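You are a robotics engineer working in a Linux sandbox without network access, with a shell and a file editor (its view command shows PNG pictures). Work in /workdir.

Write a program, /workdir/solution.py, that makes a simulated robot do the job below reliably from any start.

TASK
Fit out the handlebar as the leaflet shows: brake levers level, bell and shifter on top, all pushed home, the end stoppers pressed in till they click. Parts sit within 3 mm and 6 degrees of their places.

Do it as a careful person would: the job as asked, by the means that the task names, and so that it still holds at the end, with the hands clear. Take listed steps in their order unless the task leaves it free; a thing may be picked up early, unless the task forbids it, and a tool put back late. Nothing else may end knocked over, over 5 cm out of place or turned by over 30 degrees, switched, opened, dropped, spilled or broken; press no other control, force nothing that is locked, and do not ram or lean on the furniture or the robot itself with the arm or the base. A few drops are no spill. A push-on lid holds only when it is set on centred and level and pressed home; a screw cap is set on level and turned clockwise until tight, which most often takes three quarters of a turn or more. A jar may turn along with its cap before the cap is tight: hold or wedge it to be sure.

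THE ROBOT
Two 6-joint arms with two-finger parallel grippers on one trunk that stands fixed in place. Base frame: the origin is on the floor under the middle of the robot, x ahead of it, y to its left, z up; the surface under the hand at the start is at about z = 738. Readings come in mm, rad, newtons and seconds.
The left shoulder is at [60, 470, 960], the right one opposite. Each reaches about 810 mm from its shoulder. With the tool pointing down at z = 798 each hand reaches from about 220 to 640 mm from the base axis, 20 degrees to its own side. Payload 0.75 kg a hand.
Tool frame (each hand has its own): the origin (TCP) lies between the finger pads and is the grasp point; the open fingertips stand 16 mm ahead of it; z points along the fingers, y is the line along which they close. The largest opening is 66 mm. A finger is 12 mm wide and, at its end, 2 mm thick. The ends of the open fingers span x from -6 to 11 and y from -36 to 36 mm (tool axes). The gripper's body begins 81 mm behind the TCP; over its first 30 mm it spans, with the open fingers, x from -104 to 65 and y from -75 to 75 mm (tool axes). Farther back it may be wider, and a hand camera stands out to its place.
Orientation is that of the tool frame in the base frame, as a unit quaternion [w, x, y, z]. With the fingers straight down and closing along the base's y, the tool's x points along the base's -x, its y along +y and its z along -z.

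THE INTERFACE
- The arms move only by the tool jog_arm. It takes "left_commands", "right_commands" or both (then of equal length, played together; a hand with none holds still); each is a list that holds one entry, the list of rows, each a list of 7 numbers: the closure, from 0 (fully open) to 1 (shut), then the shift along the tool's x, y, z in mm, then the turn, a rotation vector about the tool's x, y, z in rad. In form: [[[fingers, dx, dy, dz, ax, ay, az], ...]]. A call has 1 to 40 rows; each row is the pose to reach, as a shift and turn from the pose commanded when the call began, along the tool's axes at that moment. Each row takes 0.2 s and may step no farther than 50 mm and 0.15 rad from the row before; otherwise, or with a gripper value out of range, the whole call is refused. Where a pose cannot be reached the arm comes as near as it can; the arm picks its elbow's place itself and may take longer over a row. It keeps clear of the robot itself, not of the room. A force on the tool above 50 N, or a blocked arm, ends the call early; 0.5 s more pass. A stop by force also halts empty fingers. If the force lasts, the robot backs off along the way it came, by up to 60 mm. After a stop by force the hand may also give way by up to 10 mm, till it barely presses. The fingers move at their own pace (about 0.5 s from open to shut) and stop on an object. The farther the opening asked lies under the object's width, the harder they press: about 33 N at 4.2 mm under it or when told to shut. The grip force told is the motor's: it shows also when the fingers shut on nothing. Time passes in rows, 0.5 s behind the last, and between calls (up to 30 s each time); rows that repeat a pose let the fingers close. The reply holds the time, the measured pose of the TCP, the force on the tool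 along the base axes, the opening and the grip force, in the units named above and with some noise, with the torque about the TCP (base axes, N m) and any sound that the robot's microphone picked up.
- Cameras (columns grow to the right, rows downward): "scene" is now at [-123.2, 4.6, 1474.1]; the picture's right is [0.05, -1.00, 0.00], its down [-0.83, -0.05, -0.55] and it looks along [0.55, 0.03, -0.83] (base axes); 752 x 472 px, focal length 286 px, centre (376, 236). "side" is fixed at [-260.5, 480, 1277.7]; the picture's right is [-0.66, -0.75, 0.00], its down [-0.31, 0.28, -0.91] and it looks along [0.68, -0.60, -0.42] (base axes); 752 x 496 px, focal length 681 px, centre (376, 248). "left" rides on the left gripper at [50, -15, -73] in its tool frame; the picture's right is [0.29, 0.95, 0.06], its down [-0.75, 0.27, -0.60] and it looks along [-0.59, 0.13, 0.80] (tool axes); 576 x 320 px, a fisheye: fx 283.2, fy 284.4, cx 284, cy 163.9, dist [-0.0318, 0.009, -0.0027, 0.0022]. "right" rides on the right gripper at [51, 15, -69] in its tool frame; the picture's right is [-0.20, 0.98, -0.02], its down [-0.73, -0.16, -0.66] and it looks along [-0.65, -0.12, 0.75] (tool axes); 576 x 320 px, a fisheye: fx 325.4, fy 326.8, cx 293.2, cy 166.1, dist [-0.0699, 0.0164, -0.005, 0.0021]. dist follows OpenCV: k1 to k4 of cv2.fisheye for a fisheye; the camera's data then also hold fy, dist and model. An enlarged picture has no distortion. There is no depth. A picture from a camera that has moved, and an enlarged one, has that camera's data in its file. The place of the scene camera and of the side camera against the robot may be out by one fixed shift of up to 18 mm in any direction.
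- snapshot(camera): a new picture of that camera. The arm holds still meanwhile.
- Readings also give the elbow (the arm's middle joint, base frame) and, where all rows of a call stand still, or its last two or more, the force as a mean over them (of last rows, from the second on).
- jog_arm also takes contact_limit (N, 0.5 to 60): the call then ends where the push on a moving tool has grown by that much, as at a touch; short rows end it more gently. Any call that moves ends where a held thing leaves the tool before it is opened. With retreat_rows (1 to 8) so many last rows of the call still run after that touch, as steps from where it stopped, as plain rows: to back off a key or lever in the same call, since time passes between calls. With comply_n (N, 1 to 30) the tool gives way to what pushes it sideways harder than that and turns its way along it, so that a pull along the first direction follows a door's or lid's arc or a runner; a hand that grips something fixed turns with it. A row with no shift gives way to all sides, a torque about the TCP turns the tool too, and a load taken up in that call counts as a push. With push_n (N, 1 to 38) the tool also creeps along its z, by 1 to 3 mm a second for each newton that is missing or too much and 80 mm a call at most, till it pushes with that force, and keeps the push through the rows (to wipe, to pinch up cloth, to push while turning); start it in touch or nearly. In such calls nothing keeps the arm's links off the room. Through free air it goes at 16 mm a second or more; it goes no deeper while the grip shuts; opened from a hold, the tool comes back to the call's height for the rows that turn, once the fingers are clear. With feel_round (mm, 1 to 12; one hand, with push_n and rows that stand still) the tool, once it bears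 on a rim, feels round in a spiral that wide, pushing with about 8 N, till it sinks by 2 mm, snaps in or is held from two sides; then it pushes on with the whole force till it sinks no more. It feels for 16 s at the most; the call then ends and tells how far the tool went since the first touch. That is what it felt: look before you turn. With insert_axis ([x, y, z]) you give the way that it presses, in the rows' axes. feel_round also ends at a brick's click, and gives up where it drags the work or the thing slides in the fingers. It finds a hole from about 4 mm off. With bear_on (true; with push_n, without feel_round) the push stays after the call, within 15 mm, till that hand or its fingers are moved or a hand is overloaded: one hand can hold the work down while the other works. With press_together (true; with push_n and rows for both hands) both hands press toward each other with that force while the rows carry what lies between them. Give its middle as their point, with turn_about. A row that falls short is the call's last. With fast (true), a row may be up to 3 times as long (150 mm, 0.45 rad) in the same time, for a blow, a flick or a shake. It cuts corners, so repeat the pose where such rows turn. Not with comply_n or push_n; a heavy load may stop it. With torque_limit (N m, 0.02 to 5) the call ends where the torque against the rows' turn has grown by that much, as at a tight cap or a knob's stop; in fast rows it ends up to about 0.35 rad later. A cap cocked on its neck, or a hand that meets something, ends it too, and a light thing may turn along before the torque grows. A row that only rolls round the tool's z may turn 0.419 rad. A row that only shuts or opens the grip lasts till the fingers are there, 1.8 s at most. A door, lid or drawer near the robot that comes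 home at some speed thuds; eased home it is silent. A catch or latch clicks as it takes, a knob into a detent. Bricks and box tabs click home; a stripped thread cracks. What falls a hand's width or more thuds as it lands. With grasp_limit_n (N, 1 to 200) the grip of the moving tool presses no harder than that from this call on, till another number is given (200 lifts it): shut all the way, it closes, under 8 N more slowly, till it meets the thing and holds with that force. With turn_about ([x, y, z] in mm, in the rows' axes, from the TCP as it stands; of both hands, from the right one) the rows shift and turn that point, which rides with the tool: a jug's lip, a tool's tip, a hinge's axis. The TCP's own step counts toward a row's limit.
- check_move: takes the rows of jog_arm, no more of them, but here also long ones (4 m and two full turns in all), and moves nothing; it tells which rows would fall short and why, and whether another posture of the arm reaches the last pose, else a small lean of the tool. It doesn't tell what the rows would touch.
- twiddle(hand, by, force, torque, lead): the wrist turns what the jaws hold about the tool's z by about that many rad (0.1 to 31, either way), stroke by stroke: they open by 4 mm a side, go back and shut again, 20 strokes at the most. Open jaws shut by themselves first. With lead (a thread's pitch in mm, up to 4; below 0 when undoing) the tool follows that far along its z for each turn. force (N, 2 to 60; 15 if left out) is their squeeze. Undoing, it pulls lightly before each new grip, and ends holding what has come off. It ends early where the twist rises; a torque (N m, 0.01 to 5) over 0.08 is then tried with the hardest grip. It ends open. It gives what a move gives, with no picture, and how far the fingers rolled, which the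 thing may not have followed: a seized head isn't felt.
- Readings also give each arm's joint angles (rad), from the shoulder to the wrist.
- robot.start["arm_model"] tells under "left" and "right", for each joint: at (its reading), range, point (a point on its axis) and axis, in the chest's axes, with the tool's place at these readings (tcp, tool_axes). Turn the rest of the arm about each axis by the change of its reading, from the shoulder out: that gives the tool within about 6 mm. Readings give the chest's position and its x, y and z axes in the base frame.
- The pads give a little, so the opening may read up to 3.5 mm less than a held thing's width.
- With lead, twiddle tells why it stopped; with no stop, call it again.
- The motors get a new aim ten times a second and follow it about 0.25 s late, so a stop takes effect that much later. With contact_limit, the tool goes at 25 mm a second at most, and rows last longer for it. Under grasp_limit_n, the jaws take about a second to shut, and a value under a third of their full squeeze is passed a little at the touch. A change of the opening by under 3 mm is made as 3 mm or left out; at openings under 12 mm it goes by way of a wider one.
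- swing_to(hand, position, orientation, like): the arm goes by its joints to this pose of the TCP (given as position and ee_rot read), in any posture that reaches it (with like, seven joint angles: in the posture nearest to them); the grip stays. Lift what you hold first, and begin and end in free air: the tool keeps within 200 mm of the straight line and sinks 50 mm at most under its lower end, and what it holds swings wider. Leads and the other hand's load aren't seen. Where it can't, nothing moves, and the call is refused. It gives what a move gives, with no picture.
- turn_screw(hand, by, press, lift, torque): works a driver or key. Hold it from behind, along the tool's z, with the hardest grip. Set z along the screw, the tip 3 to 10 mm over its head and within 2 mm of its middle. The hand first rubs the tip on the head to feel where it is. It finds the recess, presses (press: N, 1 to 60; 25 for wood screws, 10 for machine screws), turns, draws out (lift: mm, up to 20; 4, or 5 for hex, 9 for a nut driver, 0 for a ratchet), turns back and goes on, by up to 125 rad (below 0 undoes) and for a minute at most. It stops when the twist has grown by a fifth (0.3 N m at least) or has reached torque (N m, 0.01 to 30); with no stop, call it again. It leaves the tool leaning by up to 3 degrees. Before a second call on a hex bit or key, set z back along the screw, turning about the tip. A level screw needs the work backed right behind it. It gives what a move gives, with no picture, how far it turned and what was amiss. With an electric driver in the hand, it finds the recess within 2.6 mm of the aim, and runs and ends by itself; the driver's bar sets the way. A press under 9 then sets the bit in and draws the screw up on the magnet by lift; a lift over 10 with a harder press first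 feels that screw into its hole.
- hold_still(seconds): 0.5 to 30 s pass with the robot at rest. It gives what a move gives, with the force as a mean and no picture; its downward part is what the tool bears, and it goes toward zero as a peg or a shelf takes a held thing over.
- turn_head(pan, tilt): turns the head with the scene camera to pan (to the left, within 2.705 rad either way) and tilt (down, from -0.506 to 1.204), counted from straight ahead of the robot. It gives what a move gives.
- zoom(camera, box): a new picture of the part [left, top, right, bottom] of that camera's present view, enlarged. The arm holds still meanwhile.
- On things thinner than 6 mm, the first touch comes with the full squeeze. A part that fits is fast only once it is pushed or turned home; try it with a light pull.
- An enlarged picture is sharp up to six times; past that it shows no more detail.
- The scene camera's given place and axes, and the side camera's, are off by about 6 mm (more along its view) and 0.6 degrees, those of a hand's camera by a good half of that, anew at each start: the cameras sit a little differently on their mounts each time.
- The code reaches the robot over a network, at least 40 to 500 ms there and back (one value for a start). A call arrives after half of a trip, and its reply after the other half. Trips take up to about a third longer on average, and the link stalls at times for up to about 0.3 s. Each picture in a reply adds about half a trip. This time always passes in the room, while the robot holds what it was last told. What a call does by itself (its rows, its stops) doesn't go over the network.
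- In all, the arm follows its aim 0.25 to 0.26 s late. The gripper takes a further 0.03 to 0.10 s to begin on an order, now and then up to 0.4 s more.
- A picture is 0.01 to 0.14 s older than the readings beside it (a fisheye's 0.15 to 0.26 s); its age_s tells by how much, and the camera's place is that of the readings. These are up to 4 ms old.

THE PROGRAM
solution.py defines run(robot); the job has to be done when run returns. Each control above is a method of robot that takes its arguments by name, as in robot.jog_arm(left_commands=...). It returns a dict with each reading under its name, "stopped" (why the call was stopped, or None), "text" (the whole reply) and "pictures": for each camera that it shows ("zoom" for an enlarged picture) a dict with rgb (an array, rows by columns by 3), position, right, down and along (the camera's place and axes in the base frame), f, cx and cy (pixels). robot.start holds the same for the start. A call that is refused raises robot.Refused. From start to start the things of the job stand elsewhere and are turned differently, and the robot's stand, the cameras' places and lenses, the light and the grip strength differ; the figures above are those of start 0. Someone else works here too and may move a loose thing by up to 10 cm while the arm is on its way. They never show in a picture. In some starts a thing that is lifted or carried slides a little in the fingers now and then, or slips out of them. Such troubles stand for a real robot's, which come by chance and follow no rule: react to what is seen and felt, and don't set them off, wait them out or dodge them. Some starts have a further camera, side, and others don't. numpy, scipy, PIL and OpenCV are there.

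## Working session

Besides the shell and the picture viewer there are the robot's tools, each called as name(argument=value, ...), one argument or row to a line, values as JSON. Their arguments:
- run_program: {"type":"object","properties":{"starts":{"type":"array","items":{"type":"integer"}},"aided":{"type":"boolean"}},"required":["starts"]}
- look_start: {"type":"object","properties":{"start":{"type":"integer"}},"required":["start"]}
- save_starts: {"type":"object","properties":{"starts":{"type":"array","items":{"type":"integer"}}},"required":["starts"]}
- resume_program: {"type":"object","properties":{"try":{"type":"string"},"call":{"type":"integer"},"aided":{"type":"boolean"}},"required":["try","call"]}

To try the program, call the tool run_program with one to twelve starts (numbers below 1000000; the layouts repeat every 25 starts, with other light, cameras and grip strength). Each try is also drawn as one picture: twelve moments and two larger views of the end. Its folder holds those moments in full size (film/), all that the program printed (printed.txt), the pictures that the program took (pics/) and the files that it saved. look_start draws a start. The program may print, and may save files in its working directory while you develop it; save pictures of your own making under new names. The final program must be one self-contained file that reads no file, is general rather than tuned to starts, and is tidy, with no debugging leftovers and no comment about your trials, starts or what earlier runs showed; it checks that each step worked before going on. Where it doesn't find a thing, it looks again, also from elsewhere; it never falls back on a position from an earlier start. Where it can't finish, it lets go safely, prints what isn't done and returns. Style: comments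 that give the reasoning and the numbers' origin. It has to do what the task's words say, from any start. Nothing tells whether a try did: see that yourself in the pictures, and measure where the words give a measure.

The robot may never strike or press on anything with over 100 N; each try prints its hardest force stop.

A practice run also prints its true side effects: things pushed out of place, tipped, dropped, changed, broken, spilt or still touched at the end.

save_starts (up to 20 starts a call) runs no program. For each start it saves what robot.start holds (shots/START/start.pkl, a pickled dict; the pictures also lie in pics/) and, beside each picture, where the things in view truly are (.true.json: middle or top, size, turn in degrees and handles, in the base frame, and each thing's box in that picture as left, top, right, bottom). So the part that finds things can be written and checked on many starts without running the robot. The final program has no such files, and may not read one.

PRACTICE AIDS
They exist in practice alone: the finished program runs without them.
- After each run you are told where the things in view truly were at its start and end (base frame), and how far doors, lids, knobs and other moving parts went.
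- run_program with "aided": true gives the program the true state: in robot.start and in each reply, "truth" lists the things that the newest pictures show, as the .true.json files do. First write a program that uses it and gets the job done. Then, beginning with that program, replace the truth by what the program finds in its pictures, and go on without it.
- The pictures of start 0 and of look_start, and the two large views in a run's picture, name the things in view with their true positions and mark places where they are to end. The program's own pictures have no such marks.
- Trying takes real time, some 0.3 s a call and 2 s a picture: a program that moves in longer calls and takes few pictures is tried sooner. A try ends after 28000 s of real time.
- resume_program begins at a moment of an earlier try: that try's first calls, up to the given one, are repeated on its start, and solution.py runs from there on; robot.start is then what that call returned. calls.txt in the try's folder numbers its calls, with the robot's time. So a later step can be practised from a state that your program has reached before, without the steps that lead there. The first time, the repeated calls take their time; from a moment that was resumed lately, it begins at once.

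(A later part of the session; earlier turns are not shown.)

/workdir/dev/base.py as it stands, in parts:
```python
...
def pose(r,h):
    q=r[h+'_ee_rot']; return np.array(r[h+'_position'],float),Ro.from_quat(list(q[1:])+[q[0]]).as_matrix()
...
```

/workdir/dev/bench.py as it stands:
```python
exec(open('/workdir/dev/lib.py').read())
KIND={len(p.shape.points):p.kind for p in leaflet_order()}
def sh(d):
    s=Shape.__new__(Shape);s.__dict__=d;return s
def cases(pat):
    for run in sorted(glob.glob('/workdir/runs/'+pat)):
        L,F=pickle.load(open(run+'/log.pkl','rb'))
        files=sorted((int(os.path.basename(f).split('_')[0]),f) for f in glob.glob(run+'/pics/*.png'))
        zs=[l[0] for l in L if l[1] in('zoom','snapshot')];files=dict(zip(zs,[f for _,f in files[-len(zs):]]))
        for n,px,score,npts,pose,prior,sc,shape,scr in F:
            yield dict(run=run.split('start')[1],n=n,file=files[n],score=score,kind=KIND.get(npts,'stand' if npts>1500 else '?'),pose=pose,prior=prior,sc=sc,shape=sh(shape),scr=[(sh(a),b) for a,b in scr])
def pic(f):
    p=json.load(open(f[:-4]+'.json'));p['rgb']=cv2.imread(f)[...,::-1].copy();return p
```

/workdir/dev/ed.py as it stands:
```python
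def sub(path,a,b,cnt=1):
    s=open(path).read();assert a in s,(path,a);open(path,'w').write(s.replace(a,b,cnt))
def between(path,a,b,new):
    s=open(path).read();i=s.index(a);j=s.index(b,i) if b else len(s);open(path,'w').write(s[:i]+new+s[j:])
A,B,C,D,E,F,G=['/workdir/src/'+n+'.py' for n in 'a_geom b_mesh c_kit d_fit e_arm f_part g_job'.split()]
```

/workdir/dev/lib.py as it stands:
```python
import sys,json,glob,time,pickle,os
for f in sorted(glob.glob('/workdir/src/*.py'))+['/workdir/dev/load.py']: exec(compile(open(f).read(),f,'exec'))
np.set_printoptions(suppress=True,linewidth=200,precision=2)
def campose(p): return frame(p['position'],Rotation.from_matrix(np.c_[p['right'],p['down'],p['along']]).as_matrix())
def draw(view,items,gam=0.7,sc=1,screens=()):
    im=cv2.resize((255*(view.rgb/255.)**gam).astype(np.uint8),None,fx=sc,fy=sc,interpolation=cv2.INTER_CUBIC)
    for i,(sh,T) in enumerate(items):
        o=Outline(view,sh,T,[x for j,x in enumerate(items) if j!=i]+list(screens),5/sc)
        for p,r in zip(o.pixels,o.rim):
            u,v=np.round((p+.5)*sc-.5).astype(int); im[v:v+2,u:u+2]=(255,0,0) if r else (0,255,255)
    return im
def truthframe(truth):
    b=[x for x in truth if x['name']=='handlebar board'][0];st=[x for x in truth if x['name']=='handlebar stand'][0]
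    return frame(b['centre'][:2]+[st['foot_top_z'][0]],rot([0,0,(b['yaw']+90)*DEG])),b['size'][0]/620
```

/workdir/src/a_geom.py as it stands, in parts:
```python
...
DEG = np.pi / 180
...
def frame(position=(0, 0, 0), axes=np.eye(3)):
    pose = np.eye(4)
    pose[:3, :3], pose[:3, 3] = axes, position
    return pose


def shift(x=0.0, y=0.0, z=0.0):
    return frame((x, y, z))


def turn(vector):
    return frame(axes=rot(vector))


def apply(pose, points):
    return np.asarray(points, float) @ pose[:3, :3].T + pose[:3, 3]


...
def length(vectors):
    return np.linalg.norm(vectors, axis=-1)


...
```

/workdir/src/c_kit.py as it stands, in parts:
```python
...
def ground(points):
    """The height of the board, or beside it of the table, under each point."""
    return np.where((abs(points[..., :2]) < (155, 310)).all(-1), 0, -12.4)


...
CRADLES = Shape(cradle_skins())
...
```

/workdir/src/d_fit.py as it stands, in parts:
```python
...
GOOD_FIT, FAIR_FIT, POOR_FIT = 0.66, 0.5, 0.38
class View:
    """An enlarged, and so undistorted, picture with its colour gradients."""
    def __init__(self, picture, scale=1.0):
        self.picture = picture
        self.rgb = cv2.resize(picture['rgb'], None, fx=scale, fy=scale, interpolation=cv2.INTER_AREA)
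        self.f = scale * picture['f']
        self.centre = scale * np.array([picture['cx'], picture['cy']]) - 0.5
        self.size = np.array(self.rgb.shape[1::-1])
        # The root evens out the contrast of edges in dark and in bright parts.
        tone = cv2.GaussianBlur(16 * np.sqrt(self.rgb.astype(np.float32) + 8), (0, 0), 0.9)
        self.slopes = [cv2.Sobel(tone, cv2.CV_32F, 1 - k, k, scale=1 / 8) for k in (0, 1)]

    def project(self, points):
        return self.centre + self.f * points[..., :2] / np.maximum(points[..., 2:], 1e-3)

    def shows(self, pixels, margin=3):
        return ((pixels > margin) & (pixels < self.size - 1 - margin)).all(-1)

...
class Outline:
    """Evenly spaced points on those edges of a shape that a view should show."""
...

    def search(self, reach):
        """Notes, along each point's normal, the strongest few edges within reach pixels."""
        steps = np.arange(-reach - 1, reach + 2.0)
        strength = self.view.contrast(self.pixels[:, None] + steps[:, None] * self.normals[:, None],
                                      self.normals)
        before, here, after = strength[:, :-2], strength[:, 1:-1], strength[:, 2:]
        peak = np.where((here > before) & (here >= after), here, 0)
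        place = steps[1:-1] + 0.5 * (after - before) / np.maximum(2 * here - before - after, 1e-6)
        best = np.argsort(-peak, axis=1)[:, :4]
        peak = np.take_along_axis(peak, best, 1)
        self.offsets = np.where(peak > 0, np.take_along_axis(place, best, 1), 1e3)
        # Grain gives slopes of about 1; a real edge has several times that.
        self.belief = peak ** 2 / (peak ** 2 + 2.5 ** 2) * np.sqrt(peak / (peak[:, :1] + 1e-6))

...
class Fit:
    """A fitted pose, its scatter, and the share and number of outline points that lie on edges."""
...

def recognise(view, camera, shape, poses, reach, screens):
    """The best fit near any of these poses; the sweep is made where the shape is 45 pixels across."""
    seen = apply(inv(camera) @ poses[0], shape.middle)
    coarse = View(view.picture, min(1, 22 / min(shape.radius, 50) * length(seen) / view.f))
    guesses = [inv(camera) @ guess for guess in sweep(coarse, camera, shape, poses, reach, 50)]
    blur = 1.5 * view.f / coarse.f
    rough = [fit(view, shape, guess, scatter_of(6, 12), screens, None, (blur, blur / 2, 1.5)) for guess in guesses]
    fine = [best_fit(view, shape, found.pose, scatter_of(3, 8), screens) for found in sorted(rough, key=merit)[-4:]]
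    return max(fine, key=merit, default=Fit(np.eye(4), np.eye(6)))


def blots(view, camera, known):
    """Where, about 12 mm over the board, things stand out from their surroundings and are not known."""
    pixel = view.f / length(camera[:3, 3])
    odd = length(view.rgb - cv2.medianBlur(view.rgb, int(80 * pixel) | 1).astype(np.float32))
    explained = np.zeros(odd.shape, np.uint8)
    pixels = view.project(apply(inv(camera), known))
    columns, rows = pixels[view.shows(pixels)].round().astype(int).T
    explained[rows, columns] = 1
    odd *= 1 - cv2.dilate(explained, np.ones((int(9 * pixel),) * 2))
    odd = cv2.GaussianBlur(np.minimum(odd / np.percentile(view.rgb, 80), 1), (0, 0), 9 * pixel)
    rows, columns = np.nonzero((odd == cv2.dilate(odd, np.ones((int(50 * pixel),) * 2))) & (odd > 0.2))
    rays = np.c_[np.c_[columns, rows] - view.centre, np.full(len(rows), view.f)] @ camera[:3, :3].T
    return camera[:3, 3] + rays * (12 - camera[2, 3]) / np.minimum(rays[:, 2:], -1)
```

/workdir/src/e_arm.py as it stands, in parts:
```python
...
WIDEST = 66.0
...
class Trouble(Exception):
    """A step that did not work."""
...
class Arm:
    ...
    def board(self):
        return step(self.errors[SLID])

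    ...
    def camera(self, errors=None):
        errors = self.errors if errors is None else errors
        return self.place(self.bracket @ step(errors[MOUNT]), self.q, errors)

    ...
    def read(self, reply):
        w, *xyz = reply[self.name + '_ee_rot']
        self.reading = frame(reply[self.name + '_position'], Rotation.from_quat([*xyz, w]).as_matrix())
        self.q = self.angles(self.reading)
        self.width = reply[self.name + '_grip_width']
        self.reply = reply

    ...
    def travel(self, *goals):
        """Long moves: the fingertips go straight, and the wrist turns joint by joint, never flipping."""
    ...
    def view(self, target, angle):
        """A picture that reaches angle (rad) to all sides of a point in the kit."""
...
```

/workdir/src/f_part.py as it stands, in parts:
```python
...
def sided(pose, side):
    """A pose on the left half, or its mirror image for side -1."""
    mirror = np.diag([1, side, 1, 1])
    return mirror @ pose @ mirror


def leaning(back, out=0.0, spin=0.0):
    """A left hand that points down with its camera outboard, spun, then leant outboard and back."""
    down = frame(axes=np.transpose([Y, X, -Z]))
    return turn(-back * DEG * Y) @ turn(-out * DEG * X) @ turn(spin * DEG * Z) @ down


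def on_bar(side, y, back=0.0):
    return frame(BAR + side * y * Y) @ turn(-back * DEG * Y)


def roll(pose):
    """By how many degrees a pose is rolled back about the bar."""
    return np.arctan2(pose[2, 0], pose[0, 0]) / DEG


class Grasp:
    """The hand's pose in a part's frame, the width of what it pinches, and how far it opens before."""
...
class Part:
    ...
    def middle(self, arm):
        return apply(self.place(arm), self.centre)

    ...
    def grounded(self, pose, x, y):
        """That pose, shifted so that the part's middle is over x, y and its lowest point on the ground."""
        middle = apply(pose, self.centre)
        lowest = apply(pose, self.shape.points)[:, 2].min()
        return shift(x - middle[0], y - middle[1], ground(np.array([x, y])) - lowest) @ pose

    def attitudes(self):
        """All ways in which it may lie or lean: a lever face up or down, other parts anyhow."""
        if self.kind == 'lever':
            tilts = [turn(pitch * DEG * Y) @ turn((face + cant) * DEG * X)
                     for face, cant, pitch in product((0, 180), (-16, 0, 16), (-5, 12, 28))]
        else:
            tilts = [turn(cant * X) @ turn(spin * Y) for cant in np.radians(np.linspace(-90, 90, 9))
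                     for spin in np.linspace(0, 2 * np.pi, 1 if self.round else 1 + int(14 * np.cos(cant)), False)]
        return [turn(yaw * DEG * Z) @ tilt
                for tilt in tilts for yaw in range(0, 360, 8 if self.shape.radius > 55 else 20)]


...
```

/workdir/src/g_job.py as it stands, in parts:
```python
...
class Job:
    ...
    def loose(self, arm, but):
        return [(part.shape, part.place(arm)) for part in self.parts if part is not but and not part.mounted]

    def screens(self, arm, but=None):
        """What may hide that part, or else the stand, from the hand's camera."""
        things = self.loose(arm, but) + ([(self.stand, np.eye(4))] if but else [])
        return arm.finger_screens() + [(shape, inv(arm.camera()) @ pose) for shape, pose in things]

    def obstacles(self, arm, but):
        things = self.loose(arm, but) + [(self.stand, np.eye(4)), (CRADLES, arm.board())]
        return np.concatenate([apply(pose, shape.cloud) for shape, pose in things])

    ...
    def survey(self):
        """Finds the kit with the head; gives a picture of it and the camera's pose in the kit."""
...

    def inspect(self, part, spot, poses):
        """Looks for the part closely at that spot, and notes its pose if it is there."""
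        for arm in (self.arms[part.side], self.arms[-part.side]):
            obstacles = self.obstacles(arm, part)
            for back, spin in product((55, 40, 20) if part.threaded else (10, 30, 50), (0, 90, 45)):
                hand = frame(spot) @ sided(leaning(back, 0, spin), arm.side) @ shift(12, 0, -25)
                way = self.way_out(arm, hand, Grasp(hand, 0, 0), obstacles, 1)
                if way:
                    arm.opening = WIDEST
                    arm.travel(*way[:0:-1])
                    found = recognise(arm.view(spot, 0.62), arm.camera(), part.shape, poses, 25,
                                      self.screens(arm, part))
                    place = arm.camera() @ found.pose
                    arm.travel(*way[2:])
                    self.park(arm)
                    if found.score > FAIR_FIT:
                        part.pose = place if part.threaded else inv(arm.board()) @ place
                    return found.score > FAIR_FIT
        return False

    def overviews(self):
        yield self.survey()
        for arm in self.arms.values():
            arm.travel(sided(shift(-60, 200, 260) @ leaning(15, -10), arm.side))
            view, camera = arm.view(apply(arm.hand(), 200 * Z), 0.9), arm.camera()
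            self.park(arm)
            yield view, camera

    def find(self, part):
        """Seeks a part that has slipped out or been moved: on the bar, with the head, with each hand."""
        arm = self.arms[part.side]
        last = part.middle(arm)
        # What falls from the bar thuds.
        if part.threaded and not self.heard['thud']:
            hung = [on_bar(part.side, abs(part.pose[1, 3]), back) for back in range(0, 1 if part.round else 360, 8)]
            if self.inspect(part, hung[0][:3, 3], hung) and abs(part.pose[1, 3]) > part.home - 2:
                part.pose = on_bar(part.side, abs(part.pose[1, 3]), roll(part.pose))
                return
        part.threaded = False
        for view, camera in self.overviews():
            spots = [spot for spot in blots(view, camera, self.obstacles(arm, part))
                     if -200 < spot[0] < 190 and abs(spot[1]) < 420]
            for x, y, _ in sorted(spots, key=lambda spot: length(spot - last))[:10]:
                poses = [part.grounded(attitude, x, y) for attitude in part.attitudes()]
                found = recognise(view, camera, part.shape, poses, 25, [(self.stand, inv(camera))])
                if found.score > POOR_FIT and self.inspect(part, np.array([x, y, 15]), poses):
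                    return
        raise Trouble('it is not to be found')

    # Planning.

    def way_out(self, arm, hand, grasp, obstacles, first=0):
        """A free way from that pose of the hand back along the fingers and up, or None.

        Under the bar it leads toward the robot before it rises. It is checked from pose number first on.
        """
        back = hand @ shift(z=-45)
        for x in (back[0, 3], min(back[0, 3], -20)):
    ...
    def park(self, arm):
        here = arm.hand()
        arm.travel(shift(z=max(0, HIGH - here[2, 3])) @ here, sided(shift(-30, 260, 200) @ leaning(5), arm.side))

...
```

```bash
cd /workdir && cat > dev/b4.py <<'EOF'
exec(open('/workdir/dev/bench.py').read())
np.set_printoptions(precision=0)
def distinct(view,shape,pose,screens):
    o=Outline(view,shape,pose,screens)
    if o.rim.sum()<4: return np.zeros(3)
    tone=cv2.GaussianBlur(16*np.sqrt(view.rgb.astype(np.float32)+8),(0,0),1.5)
    a,b=(cv2.remap(tone,(o.pixels+k*o.normals)[None].astype(np.float32),None,cv2.INTER_LINEAR,borderMode=cv2.BORDER_REPLICATE)[0] for k in(-4,4))
    return np.percentile(length(a-b)[o.rim],[25,35,50])
C=[c for c in cases('031*') if c['kind'] not in('?','stand') and 99<c['sc'][0,0]<101]
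for kind in('lever','bell','shifter','collar','grip','stopper'):
    R=np.array([distinct(View(pic(c['file'])),c['shape'],c['pose'],c['scr']) for c in C if c['kind']==kind and c['score']>.5])
    print(kind,len(R),R.min(0),np.median(R,0))
last={}
for c in cases('03[45]*'):
    if c['kind'] not in('?','stand') and abs(c['sc'][0,0]-9)<.1 and abs(c['sc'][3,3]-(8*DEG)**2)<1e-5:
        k=(c['run'],c['n'])
        if k not in last or c['score']>last[k]['score']: last[k]=c
for k,c in last.items(): print(k,'%.2f'%c['score'],int(length(c['pose'][:3,3])),distinct(View(pic(c['file'])),c['shape'],c['pose'],c['scr']))
EOF
python dev/b4.py
```

```text
lever 24 [20. 31. 47.] [29. 40. 57.]
bell 10 [42. 49. 57.] [49. 55. 67.]
shifter 10 [30. 49. 77.] [44. 57. 85.]
collar 20 [ 82.  97. 121.] [102. 118. 142.]
grip 20 [48. 54. 59.] [54. 59. 69.]
stopper 17 [ 23.  50. 112.] [ 31.  62. 137.]
('32', 394) 0.59 1052 [5. 5. 5.]
('32', 396) 0.34 177 [ 5. 11. 21.]
('32', 400) 0.36 178 [ 3.  8. 12.]
('32', 404) 0.38 180 [11. 13. 17.]
('32', 408) 0.40 186 [12. 17. 28.]
('32', 412) 0.36 174 [ 6. 12. 40.]
('32', 416) 0.34 185 [ 6. 10. 17.]
('32', 420) 0.55 371 [30. 32. 33.]
('32', 423) 0.36 186 [ 6. 10. 43.]
('32', 427) 0.17 180 [4. 5. 9.]
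('32', 431) 0.31 182 [ 7. 10. 14.]
('32', 435) 0.39 175 [ 1.  7. 81.]
('32', 439) 0.36 198 [ 2.  4. 22.]
('32', 443) 0.28 169 [12. 15. 20.]
('32', 447) 0.61 444 [ 77. 126. 179.]
('32', 450) 0.72 173 [ 48.  76. 144.]
('48', 330) 0.56 888 [ 9. 23. 35.]
('48', 332) 0.64 175 [12. 48. 66.]
('48', 350) 0.56 881 [ 31.  59. 101.]
('48', 352) 0.61 169 [11. 21. 63.]
('48', 369) 0.59 880 [ 28.  83. 101.]
('48', 371) 0.58 177 [14. 31. 65.]
```

```bash
cd /workdir && python ov.py 035 326 372 0.5 4
```

```text
(no output)
```

View /workdir/v/o.png

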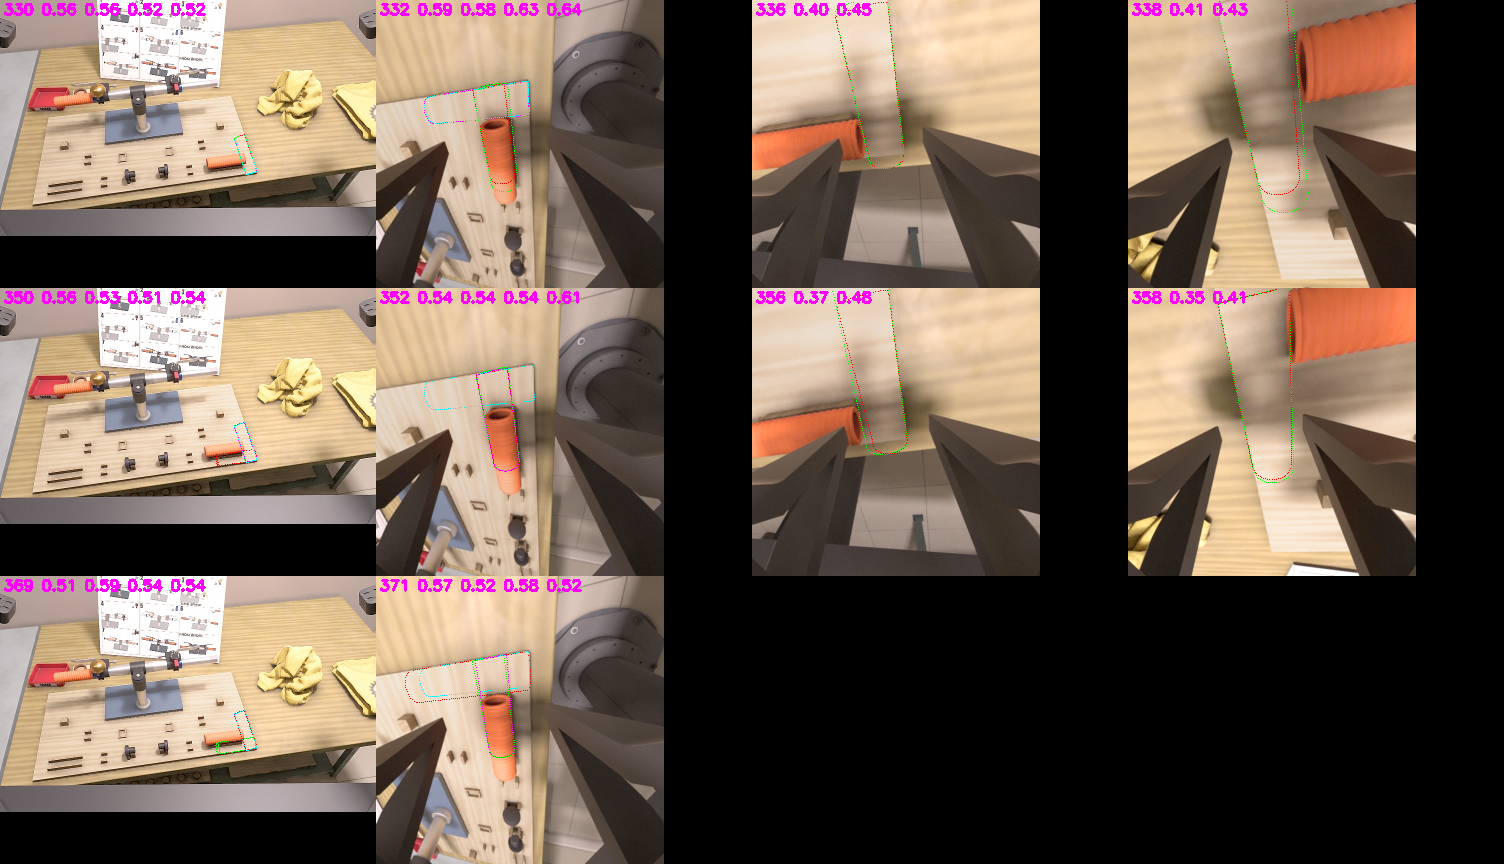

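```bash
cd /workdir && python - <<'EOF'
s=open('dev/b4.py').read()
s=s.replace("    return np.percentile(length(a-b)[o.rim],[25,35,50])","""    px=view.project(apply(pose,shape.cloud));px=px[view.shows(px)].astype(int);ins=tone[px[:,1],px[:,0]]
    out=b[o.rim]
    d=np.percentile(length(ins[::5,None]-out[None]),25,axis=1)
    return np.r_[np.percentile(length(a-b)[o.rim],25),length(np.median(ins,0)-np.median(out,0)),np.median(d),np.percentile(d,25)]""").replace("np.zeros(3)","np.zeros(4)")
open('dev/b4.py','w').write(s)
EOF
python dev/b4.py
```

```text
lever 24 [20. 73. 32. 28.] [ 29. 107.  43.  38.]
bell 10 [42. 36. 45. 39.] [49. 56. 54. 44.]
shifter 10 [30. 14. 48. 28.] [44. 64. 58. 36.]
collar 20 [ 82. 115.  73.  60.] [102. 136.  87.  74.]
grip 20 [48. 50. 52. 43.] [54. 73. 61. 55.]
stopper 17 [ 23. 111.  25.  22.] [ 31. 179.  48.  43.]
('32', 394) 0.59 1052 [ 5.  7. 15. 11.]
('32', 396) 0.34 177 [ 5. 60. 39.  7.]
('32', 400) 0.36 178 [3. 8. 9. 5.]
('32', 404) 0.38 180 [11. 18. 18.  9.]
('32', 408) 0.40 186 [12. 37. 31. 23.]
('32', 412) 0.36 174 [ 6. 81. 14. 10.]
('32', 416) 0.34 185 [ 6. 22. 17. 13.]
('32', 420) 0.55 371 [30. 29. 31. 22.]
('32', 423) 0.36 186 [ 6. 16. 11.  8.]
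('32', 427) 0.17 180 [4. 3. 4. 3.]
('32', 431) 0.31 182 [ 7. 18. 24. 12.]
('32', 435) 0.39 175 [ 1. 39. 44.  8.]
('32', 439) 0.36 198 [ 2. 16. 18. 13.]
('32', 443) 0.28 169 [12.  8. 11.  9.]
('32', 447) 0.61 444 [ 77. 157.  61.  48.]
('32', 450) 0.72 173 [ 48. 132.  49.  39.]
('48', 330) 0.56 888 [ 9. 36. 32. 24.]
('48', 332) 0.64 175 [12. 68. 28. 24.]
('48', 350) 0.56 881 [31. 56. 62. 47.]
('48', 352) 0.61 169 [11. 67. 22. 17.]
('48', 369) 0.59 880 [28. 56. 61. 49.]
('48', 371) 0.58 177 [14. 61. 68. 23.]
```

```bash
cd /workdir && cat > dev/b5.py <<'EOF'
exec(open('/workdir/dev/bench.py').read())
C=[c for c in list(cases('031*'))+list(cases('019*')) if c['kind'] not in('?','stand') and 99<c['sc'][0,0]<101]
for kind in('lever','bell','shifter','collar','grip','stopper'):
    print(kind,np.percentile([c['score'] for c in C if c['kind']==kind],[0,5,25,50,100]))
EOF
python dev/b5.py; cat dev/ortho.py | head -30; tail -5 runs/020_start0/trace.txt; grep DROP runs/020*/trace.txt | wc -l
```

```text
lever [0.64 0.65 0.68 0.69 0.76]
bell [0.56 0.58 0.67 0.71 0.75]
shifter [0.47 0.63 0.67 0.71 0.75]
collar [0.73 0.75 0.78 0.81 0.85]
grip [0.65 0.67 0.71 0.75 0.89]
stopper [0.72 0.74 0.76 0.78 0.83]
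exec(open('/workdir/dev/bench.py').read())
def shots(run):
    run='/workdir/runs/'+run;L,F=pickle.load(open(run+'/log.pkl','rb'));CAM=pickle.load(open(run+'/cam.pkl','rb'))
    files=sorted((int(os.path.basename(f).split('_')[0]),f) for f in glob.glob(run+'/pics/*.png'))
    zs=[l[0] for l in L if l[1]=='zoom'];files=dict(zip(zs,[f for _,f in files[-len(zs):]]))
    return [(files[n],c) for n,c in CAM.items()],[files[n] for n in zs[-2:]]
148 r travel at [ -30.  -129.5  108.9] err [-0.   0.3 -1.1] [ 0.  -0.1  0.1] P [-2. -1.  4.] w 65.8 q [ 40  41  72   0  68 -52]
149   fit kit 0.78 n213 [ 0.   0.5 -0.5] [-0.1  0.1  0. ] chi 1.1 sd [0.2 0.4 0.2 0.1 0.1 0.1] 0.1s
150 r travel at [ -30.5 -327.4  200.8] err [-0.6  2.4  0.9] [ 0.2 -0.1 -0. ] P [-1. -2. -1.] w 65.8 q [ 18  17  91   1  74 -75]
151   fit kit 0.79 n210 [-0.7 -0.   0. ] [0.  0.1 0.1] chi 0.5 sd [0.4 0.4 0.5 0.1 0.1 0.1] 0.1s
154 CHECKPOINT end
29
```

```bash
cd /workdir && python - <<'EOF'
exec(open('dev/ed.py').read())
sub(D,'''        tone = cv2.GaussianBlur(16 * np.sqrt(self.rgb.astype(np.float32) + 8), (0, 0), 0.9)
        self.slopes = [cv2.Sobel(tone, cv2.CV_32F, 1 - k, k, scale=1 / 8) for k in (0, 1)]''','''        self.tone = cv2.GaussianBlur(16 * np.sqrt(self.rgb.astype(np.float32) + 8), (0, 0), 0.9)
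        self.slopes = [cv2.Sobel(self.tone, cv2.CV_32F, 1 - k, k, scale=1 / 8) for k in (0, 1)]''')
sub(D,'''    def search(self, reach):''','''    def stands_out(self):
        """Whether the colour changes across most of the rim by more than it does across wood grain."""
        inner, outer = (cv2.remap(self.view.tone, (self.pixels + k * self.normals)[None].astype(np.float32), None,
                                  cv2.INTER_LINEAR)[0] for k in (-3, 3))
        return np.sum(self.rim & (length(inner - outer) > 17)) > 0.72 * self.rim.sum()

    def search(self, reach):''')
sub(D,'''    return max(fine, key=merit, default=Fit(np.eye(4), np.eye(6)))''','''    return max((found for found in fine if found.score and Outline(view, shape, found.pose, screens).stands_out()),
               key=merit, default=Fit(np.eye(4), np.eye(6)))''')
sub(F,'''    def attitudes(self):
        """All ways in which it may lie or lean: a lever face up or down, other parts anyhow."""''','''    def lying(self, x, y):
        """All ways in which it may lie or lean there: a lever face up or down, other parts anyhow."""''')
sub(F,'''        return [turn(yaw * DEG * Z) @ tilt
''','''        # It is raised by half of what a cradle would raise it.
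        return [shift(z=5) @ self.grounded(turn(yaw * DEG * Z) @ tilt, x, y)
''')
EOF
cat > dev/f1.py <<'EOF'
exec(open('/workdir/dev/ortho.py').read())
class R: start=pickle.load(open('/workdir/shots/0/start.pkl','rb'))
def surveys():
    for c in cases('03[1-5]*'):
        pass
def zooms(run):
    L,F=pickle.load(open(run+'/log.pkl','rb'))
    files=sorted((int(os.path.basename(f).split('_')[0]),f) for f in glob.glob(run+'/pics/*.png'))
    zs=[l for l in L if l[1]=='zoom'];return [(l,f) for l,(_,f) in zip(zs,files[-len(zs):])]
def head(job,f):
    p=pic(f)
    class Rb:
        def turn_head(s,**k): pass
        def zoom(s,**k): return dict(pictures=dict(zoom=p),text='')
    job.robot=Rb();job.withdraw=lambda:0
    for a in job.arms.values(): a.robot=job.robot
    return job.survey()
if __name__=='__main__' and not os.path.exists('/workdir/dev/heads.pkl'):
    H=[];job=Job(R)
    for run in sorted(glob.glob('/workdir/runs/031*')):
        f=[f for l,f in zooms(run) if l[2]['camera']=='scene'][0];v,cam=head(job,f)
        H.append((run,f,cam,[(k,apply(p.cradle,p.centre)) for k,p in enumerate(job.parts)]))
    for run in sorted(glob.glob('/workdir/runs/020*')):
        l,f=zooms(run)[-2];v,cam=head(job,f);st=pickle.load(open(f'{run}/cp_end.pkl','rb'))['arms'][1]
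        K,s=truthframe(l[3]['truth']);T=[]
        for t in l[3]['truth']:
            c=apply(inv(K),t['centre'])/s;Q=[k for k,q in enumerate(job.parts) if t['name'].endswith(q.kind)]
            if Q and c[2]>-30: T.append((Q[-1] if c[1]<0 else Q[0],c))
        H.append((run,f,cam,T))
    pickle.dump(H,open('/workdir/dev/heads.pkl','wb'))
EOF
time python dev/f1.py
cat > dev/f2.py <<'EOF'
exec(open('/workdir/dev/f1.py').read())
job=Job(R);H=pickle.load(open('/workdir/dev/heads.pkl','rb'));ims=[]
for run,f,cam,T in H:
    v=View(pic(f));line=run[-11:]
    for k,c in T:
        known=[job.stand.cloud]+([apply(p.cradle,p.shape.cloud) for j,p in enumerate(job.parts) if j!=k] if '031' in run else [])
        S=blots(v,cam,np.concatenate(known));S=S[(S[:,0]>-200)&(S[:,0]<190)&(abs(S[:,1])<420)]
        line+=' %s%d/%d'%(job.parts[k].kind[:2],length((S-c)[:,:2]).min() if len(S) else 999,len(S))
    print(line)
EOF
python dev/f2.py
```

```text
Traceback (most recent call last):
  File "/workdir/dev/f1.py", line 25, in <module>
    K,s=truthframe(l[3]['truth']);T=[]
        ~~~~~~~~~~^^^^^^^^^^^^^^^
  File "<string>", line 13, in truthframe
IndexError: list index out of range

real	0m23.544s
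user	0m23.360s
sys	0m0.109s
Traceback (most recent call last):
  File "/workdir/dev/f2.py", line 1, in <module>
    exec(open('/workdir/dev/f1.py').read())
    ~~~~^^^^^^^^^^^^^^^^^^^^^^^^^^^^^^^^^^^
  File "<string>", line 25, in <module>
  File "<string>", line 13, in truthframe
IndexError: list index out of range
```

```bash
cd /workdir && sed -i "s/K,s=truthframe(l\[3\]\['truth'\]);T=\[\]/K,s=st['kit'],.96;T=[]/" dev/f1.py && python dev/f2.py
```

```text
031_start25 le9/25 le18/26 be9/25 sh28/26 co6/27 co1/26 gr38/28 gr33/25 st0/26 st3/26
031_start26 le9/23 le22/23 be32/23 sh31/23 co5/24 co4/24 gr36/25 gr33/23 st0/23 st4/23
031_start27 le14/25 le28/23 be14/23 sh9/24 co6/25 co4/24 gr40/24 gr34/24 st2/24 st5/24
031_start28 le17/25 le11/24 be10/23 sh19/24 co3/24 co3/24 gr33/25 gr36/24 st0/24 st4/24
031_start29 le11/23 le13/23 be31/23 sh16/23 co4/24 co4/24 gr34/23 gr36/23 st1/23 st3/23
031_start32 le21/31 le16/32 be10/31 sh5/32 co6/32 co0/32 gr35/34 gr43/33 st0/33 st2/32
031_start43 le12/28 le11/28 be11/27 sh13/28 co3/29 co2/28 gr35/30 gr33/26 st0/28 st3/27
031_start45 le10/37 le14/36 be11/37 sh7/38 co3/38 co2/37 gr36/37 gr32/38 st1/38 st3/38
031_start46 le10/29 le14/30 be10/29 sh6/30 co4/30 co5/30 gr35/29 gr30/29 st1/30 st4/30
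031_start47 le10/29 le34/28 be10/28 sh9/28 co3/28 co5/28 gr33/28 gr33/28 st1/28 st4/28
031_start48 le10/29 le12/29 be13/29 sh11/29 co3/29 co5/29 gr35/29 gr32/29 st1/29 st4/29
031_start49 le10/29 le30/29 be11/28 sh6/29 co5/29 co1/30 gr37/29 gr35/29 st1/29 st3/29
/020_start0 co20/31 gr21/31 gr36/31 le31/31 be17/31 st17/31 le37/31 sh10/31
020_start10 gr1/28 le37/28 be8/28 le38/28 sh45/28
020_start17 gr22/31 le29/31 be20/31 st21/31 le41/31 sh10/31 st14/31
```

```bash
cd /workdir && cat > dev/f3.py <<'EOF'
exec(open('/workdir/dev/f1.py').read())
job=Job(R);H=pickle.load(open('/workdir/dev/heads.pkl','rb'));ims=[]
for run,f,cam,T in [H[1],H[7],H[12],H[13]]:
    view=View(pic(f));pixel = view.f / length(cam[:3, 3])
    odd = length(view.rgb - cv2.medianBlur(view.rgb, int(80 * pixel) | 1).astype(np.float32));odd=np.minimum(odd / np.percentile(view.rgb, 80), 1)
    im=view.rgb[...,::-1].copy();S=blots(view,cam,job.stand.cloud);S=S[(S[:,0]>-200)&(S[:,0]<190)&(abs(S[:,1])<420)]
    for u,v in view.project(apply(inv(cam),S)).astype(int): cv2.circle(im,(u,v),3,(255,0,255),-1)
    ims.append(np.hstack([im,np.dstack([(odd*255).astype(np.uint8)]*3)])[130:420])
cv2.imwrite('v/o.png',np.vstack(ims))
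EOF
python dev/f3.py
```

```text
(no output)
```

View /workdir/v/o.png

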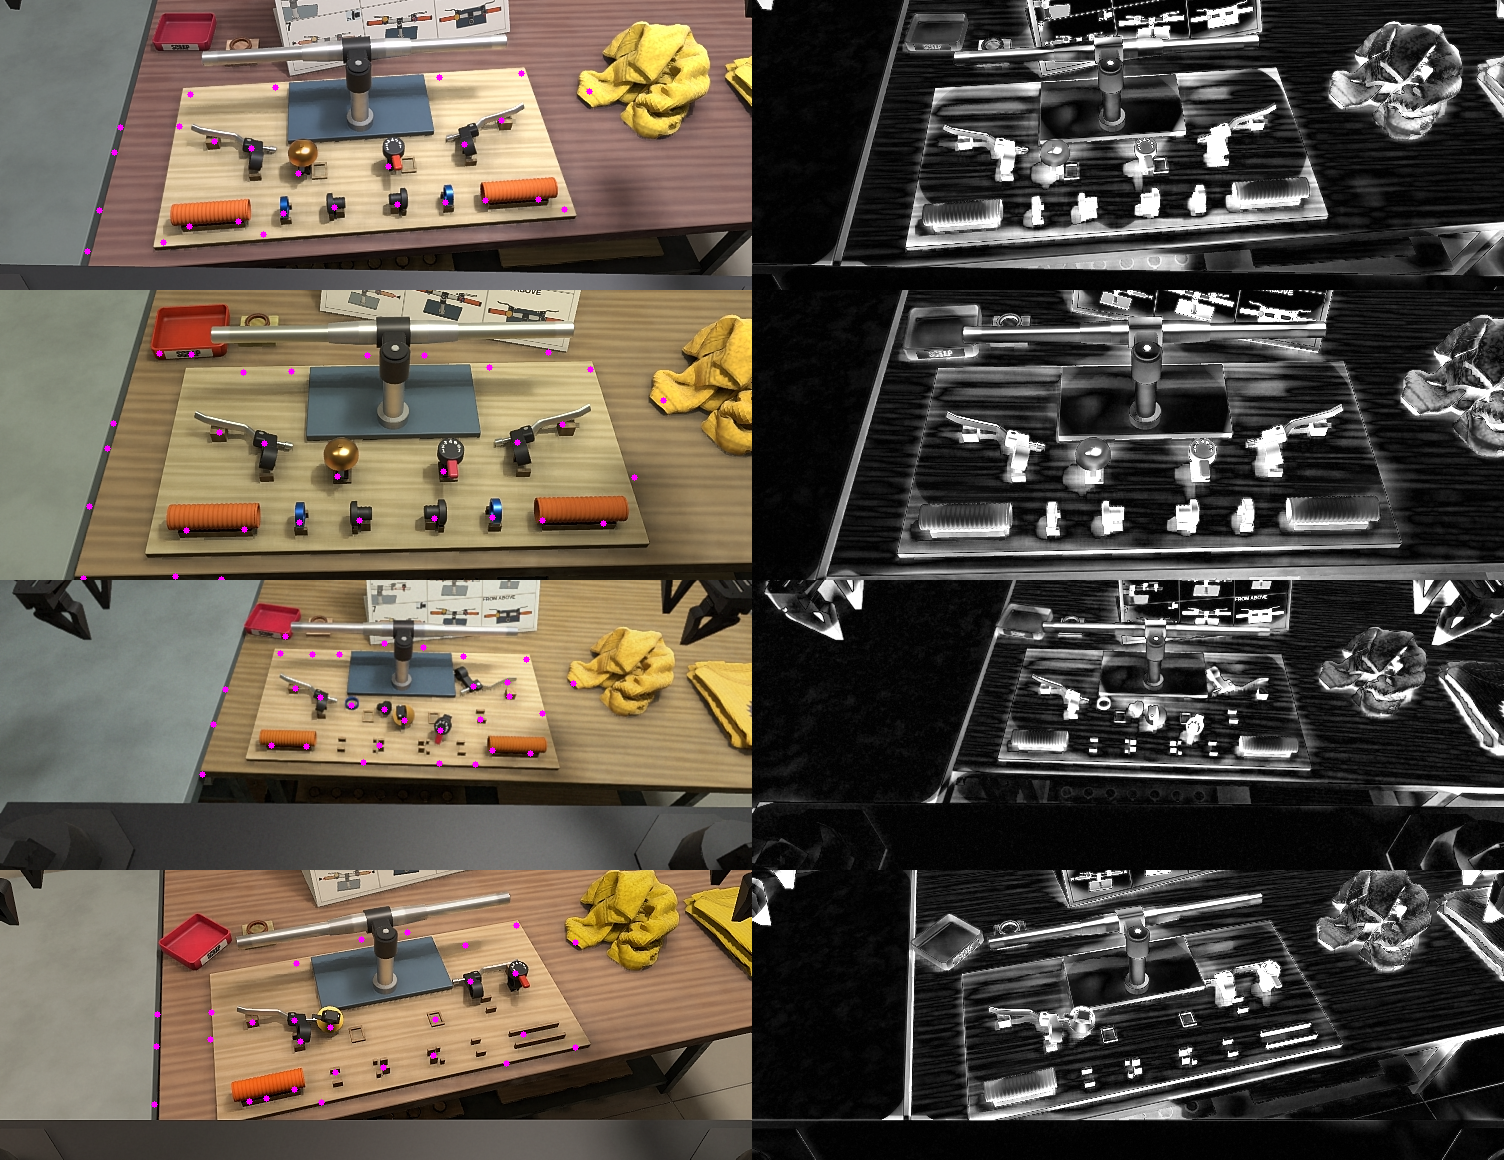

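```bash
cd /workdir && python - <<'EOF'
exec(open('dev/ed.py').read())
between(D,'def blots(',None,'''def blots(view, camera, known):
    """Where, about 15 mm over the board, something small that is not known is darker than the wood."""
    def square(mm):
        return np.ones((int(mm * view.f / length(camera[:3, 3])) | 1,) * 2)

    dark = 1 - ((view.rgb + 20.0) / (cv2.morphologyEx(view.rgb, cv2.MORPH_CLOSE, square(55)) + 20.0)).min(2)
    explained = np.zeros(dark.shape, np.uint8)
    pixels = view.project(apply(inv(camera), known))
    columns, rows = pixels[view.shows(pixels)].round().astype(int).T
    explained[rows, columns] = 1
    dark = np.clip(4 * dark - 1.2, 0, 1) * (1 - cv2.dilate(explained, square(9)))
    # What is thinner than a collar is a cradle's shadow or an edge.
    dark = cv2.morphologyEx(dark, cv2.MORPH_OPEN, square(4))
    dark = cv2.GaussianBlur(dark, square(70).shape, 0)
    DBG[:]=[dark]
    rows, columns = np.nonzero((dark == cv2.dilate(dark, square(40))) & (dark > 0.2))
    rays = np.c_[np.c_[columns, rows] - view.centre, np.full(len(rows), view.f)] @ camera[:3, :3].T
    return camera[:3, 3] + rays * (15 - camera[2, 3]) / np.minimum(rays[:, 2:], -1)
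DBG=[]
''')
sub('dev/f3.py','(odd*255)','(DBG[0]*255)')
EOF
python dev/f3.py; python dev/f2.py
```

```text
031_start25 le9/21 le21/21 be6/21 sh21/21 co4/21 co5/21 gr20/21 gr25/21 st2/21 st4/21
031_start26 le7/22 le25/22 be30/22 sh27/22 co3/22 co4/22 gr22/23 gr25/22 st1/22 st4/22
031_start27 le13/20 le23/20 be8/20 sh5/20 co4/20 co5/20 gr25/20 gr9/20 st4/20 st5/20
031_start28 le20/22 le18/22 be7/22 sh21/22 co2/21 co5/21 gr10/22 gr29/23 st2/22 st5/22
031_start29 le8/23 le18/23 be35/23 sh20/23 co2/23 co5/22 gr23/23 gr31/22 st3/23 st4/23
031_start32 le14/23 le21/22 be6/22 sh5/22 co6/21 co3/21 gr25/20 gr31/22 st1/22 st3/22
031_start43 le9/20 le20/20 be6/20 sh21/20 co2/19 co4/20 gr24/21 gr14/21 st1/20 st3/20
031_start45 le8/20 le22/20 be6/20 sh10/20 co3/21 co3/21 gr7/20 gr23/19 st2/20 st3/20
031_start46 le9/14 le17/14 be6/14 sh11/14 co2/14 co6/14 gr19/14 gr24/14 st2/14 st5/14
031_start47 le7/19 le23/19 be7/19 sh10/19 co1/20 co7/18 gr28/19 gr28/19 st3/19 st4/19
031_start48 le6/17 le22/17 be8/17 sh7/17 co2/17 co7/17 gr25/18 gr19/16 st3/17 st5/17
031_start49 le8/19 le24/19 be5/19 sh5/19 co6/18 co2/19 gr28/19 gr25/20 st3/19 st4/19
/020_start0 co21/20 gr14/20 gr23/20 le27/20 be15/20 st18/20 le37/20 sh11/20
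020_start10 gr14/16 le40/16 be6/16 le36/16 sh32/16
020_start17 gr11/20 le23/20 be29/20 st19/20 le39/20 sh28/20 st15/20
```

View /workdir/v/o.png

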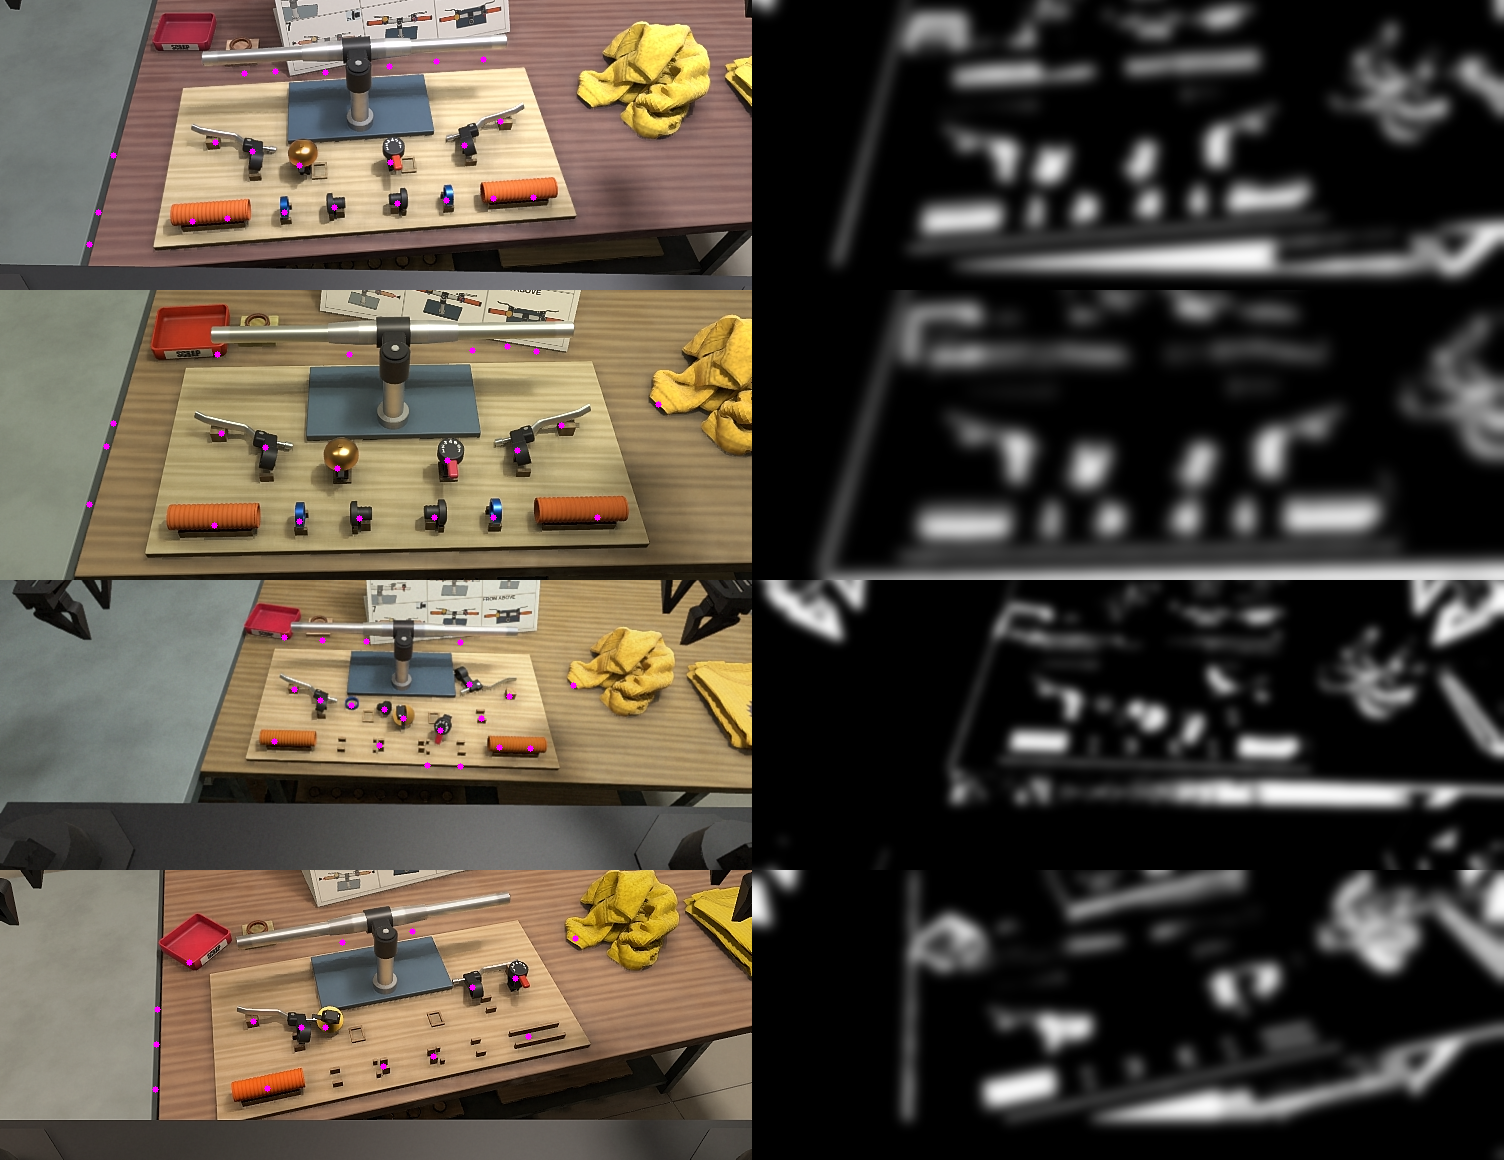

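```bash
cd /workdir && python - <<'EOF'
exec(open('dev/ed.py').read())
sub(D,"    DBG[:]=[dark]\n","");sub(D,"DBG=[]\n","")
sub(D,"def recognise(view, camera, shape, poses, reach, screens):","def recognise(view, camera, shape, poses, screens):")
sub(D,'"""The best fit near any of these poses;','"""The best fit within 33 mm of these poses;')
sub(D,"poses, reach, 50)]","poses, 33, 50)]")
between(G,"    def inspect(","    def overviews(",'''    def inspect(self, part, poses):
        """Looks closely for the part near these poses, and notes its pose if it is there."""
        spot = np.median([apply(pose, part.centre) for pose in poses], axis=0)
        for arm in (self.arms[part.side], self.arms[-part.side]):
            obstacles = self.obstacles(arm, part)
            for back, spin in product((55, 40, 20) if part.threaded else (10, 30, 50), (0, 90, 45)):
                hand = frame(spot) @ sided(leaning(back, 0, spin), arm.side) @ shift(12, 0, -15)
                way = self.way_out(arm, hand, Grasp(hand, 0, WIDEST), obstacles, 1)
                if way:
                    arm.opening = WIDEST
                    arm.travel(*way[:0:-1])
                    found = recognise(arm.view(spot, 0.62), arm.camera(), part.shape, poses, self.screens(arm, part))
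                    place = arm.camera() @ found.pose
                    arm.travel(*way[2:])
                    self.park(arm)
                    if found.score > FAIR_FIT:
                        part.pose = place if part.threaded else inv(arm.board()) @ place
                    return found.score > FAIR_FIT
        return False

''')
between(G,"    def find(","    # Planning.",'''    def find(self, part):
        """Seeks a part that has slipped out or been moved: where it was, then all over the board."""
        arm = self.arms[part.side]
        last = part.middle(arm)
        # What falls from the bar thuds.
        if part.threaded and not self.heard['thud']:
            hung = [on_bar(part.side, abs(part.pose[1, 3]), back) for back in range(0, 1 if part.round else 360, 8)]
            if self.inspect(part, hung) and abs(part.pose[1, 3]) > part.home - 2:
                part.pose = on_bar(part.side, abs(part.pose[1, 3]), roll(part.pose))
                return
        part.threaded = False
        if self.inspect(part, part.lying(*last[:2])):
            return
        for view, camera in self.overviews():
            spots = [spot for spot in blots(view, camera, self.obstacles(arm, part, cradles=False))
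                     if -200 < spot[0] < 190 and abs(spot[1]) < 420]
            for x, y, _ in sorted(spots, key=lambda spot: length(spot - last) - 10 * ground(spot))[:10]:
                found = recognise(view, camera, part.shape, part.lying(x, y), [(self.stand, inv(camera))])
                x, y, _ = apply(camera @ found.pose, part.centre)
                if found.score > POOR_FIT and self.inspect(part, part.lying(x, y)):
                    return
        raise Trouble('it is not to be found')

''')
sub(G,'''    def obstacles(self, arm, but):
        things = self.loose(arm, but) + [(self.stand, np.eye(4)), (CRADLES, arm.board())]''','''    def obstacles(self, arm, but, cradles=True):
        things = self.loose(arm, but) + [(self.stand, np.eye(4))] + [(CRADLES, arm.board())] * cradles''')
EOF
cat > dev/f4.py <<'EOF'
exec(open('/workdir/dev/f1.py').read())
job=Job(R);H=pickle.load(open('/workdir/dev/heads.pkl','rb'));ims=[]
for run,f,cam,T in H[int(sys.argv[1])::2][-3:]:
    v=View(pic(f));line=run[-11:];S=blots(v,cam,job.stand.cloud)
    for k,c in T:
        p=job.parts[k];x,y,_=S[length((S-c)[:,:2]).argmin()];t=time.time()
        F=recognise(v,cam,p.shape,p.lying(x,y),[(job.stand,inv(cam))])
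        line+=' | %s %.2f d%d %ds'%(p.kind[:2],F.score,length((apply(cam@F.pose,p.centre if '031' in run else p.shape.middle)-c)[:2]),time.time()-t)
    print(line,flush=True)
EOF
export OMP_NUM_THREADS=1; (timeout 560 python dev/f4.py 0 & timeout 560 python dev/f4.py 1; wait)
```

```text
031_start47 | le 0.55 d11 6s | le 0.57 d2 6s | be 0.54 d16 14s | sh 0.74 d4 12s | co 0.75 d4 1s | co 0.49 d12 1s | gr 0.77 d3 2s | gr 0.74 d3 1s | st 0.68 d3 1s | st 0.55 d16 1s
031_start48 | le 0.59 d10 6s | le 0.59 d12 6s | be 0.66 d4 14s | sh 0.69 d5 12s | co 0.75 d3 2s | co 0.75 d2 2s | gr 0.84 d5 2s | gr 0.83 d4 1s | st 0.80 d3 1s | st 0.76 d3 1s
/020_start0 | co 0.77 d16 1s | gr 0.65 d20 2s | gr 0.64 d9 2s | le 0.47 d27 6s | be 0.70 d15 8s | st 0.56 d24 0s | le 0.69 d15 5s | sh 0.77 d14 8s
031_start49 | le 0.54 d12 6s | le 0.52 d11 6s | be 0.56 d1 14s | sh 0.68 d5 12s | co 0.76 d4 2s | co 0.71 d3 2s | gr 0.81 d2 2s | gr 0.90 d4 2s | st 0.75 d3 2s | st 0.80 d3 2s
020_start17 | gr 0.71 d23 2s | le 0.60 d15 6s | be 0.50 d14 15s | st 0.63 d12 1s | le 0.64 d5 6s | sh 0.54 d12 12s | st 0.61 d11 1s
020_start10 | gr 0.78 d18 2s | le 0.57 d9 6s | be 0.55 d10 14s | le 0.58 d9 6s | sh 0.73 d9 11s
```

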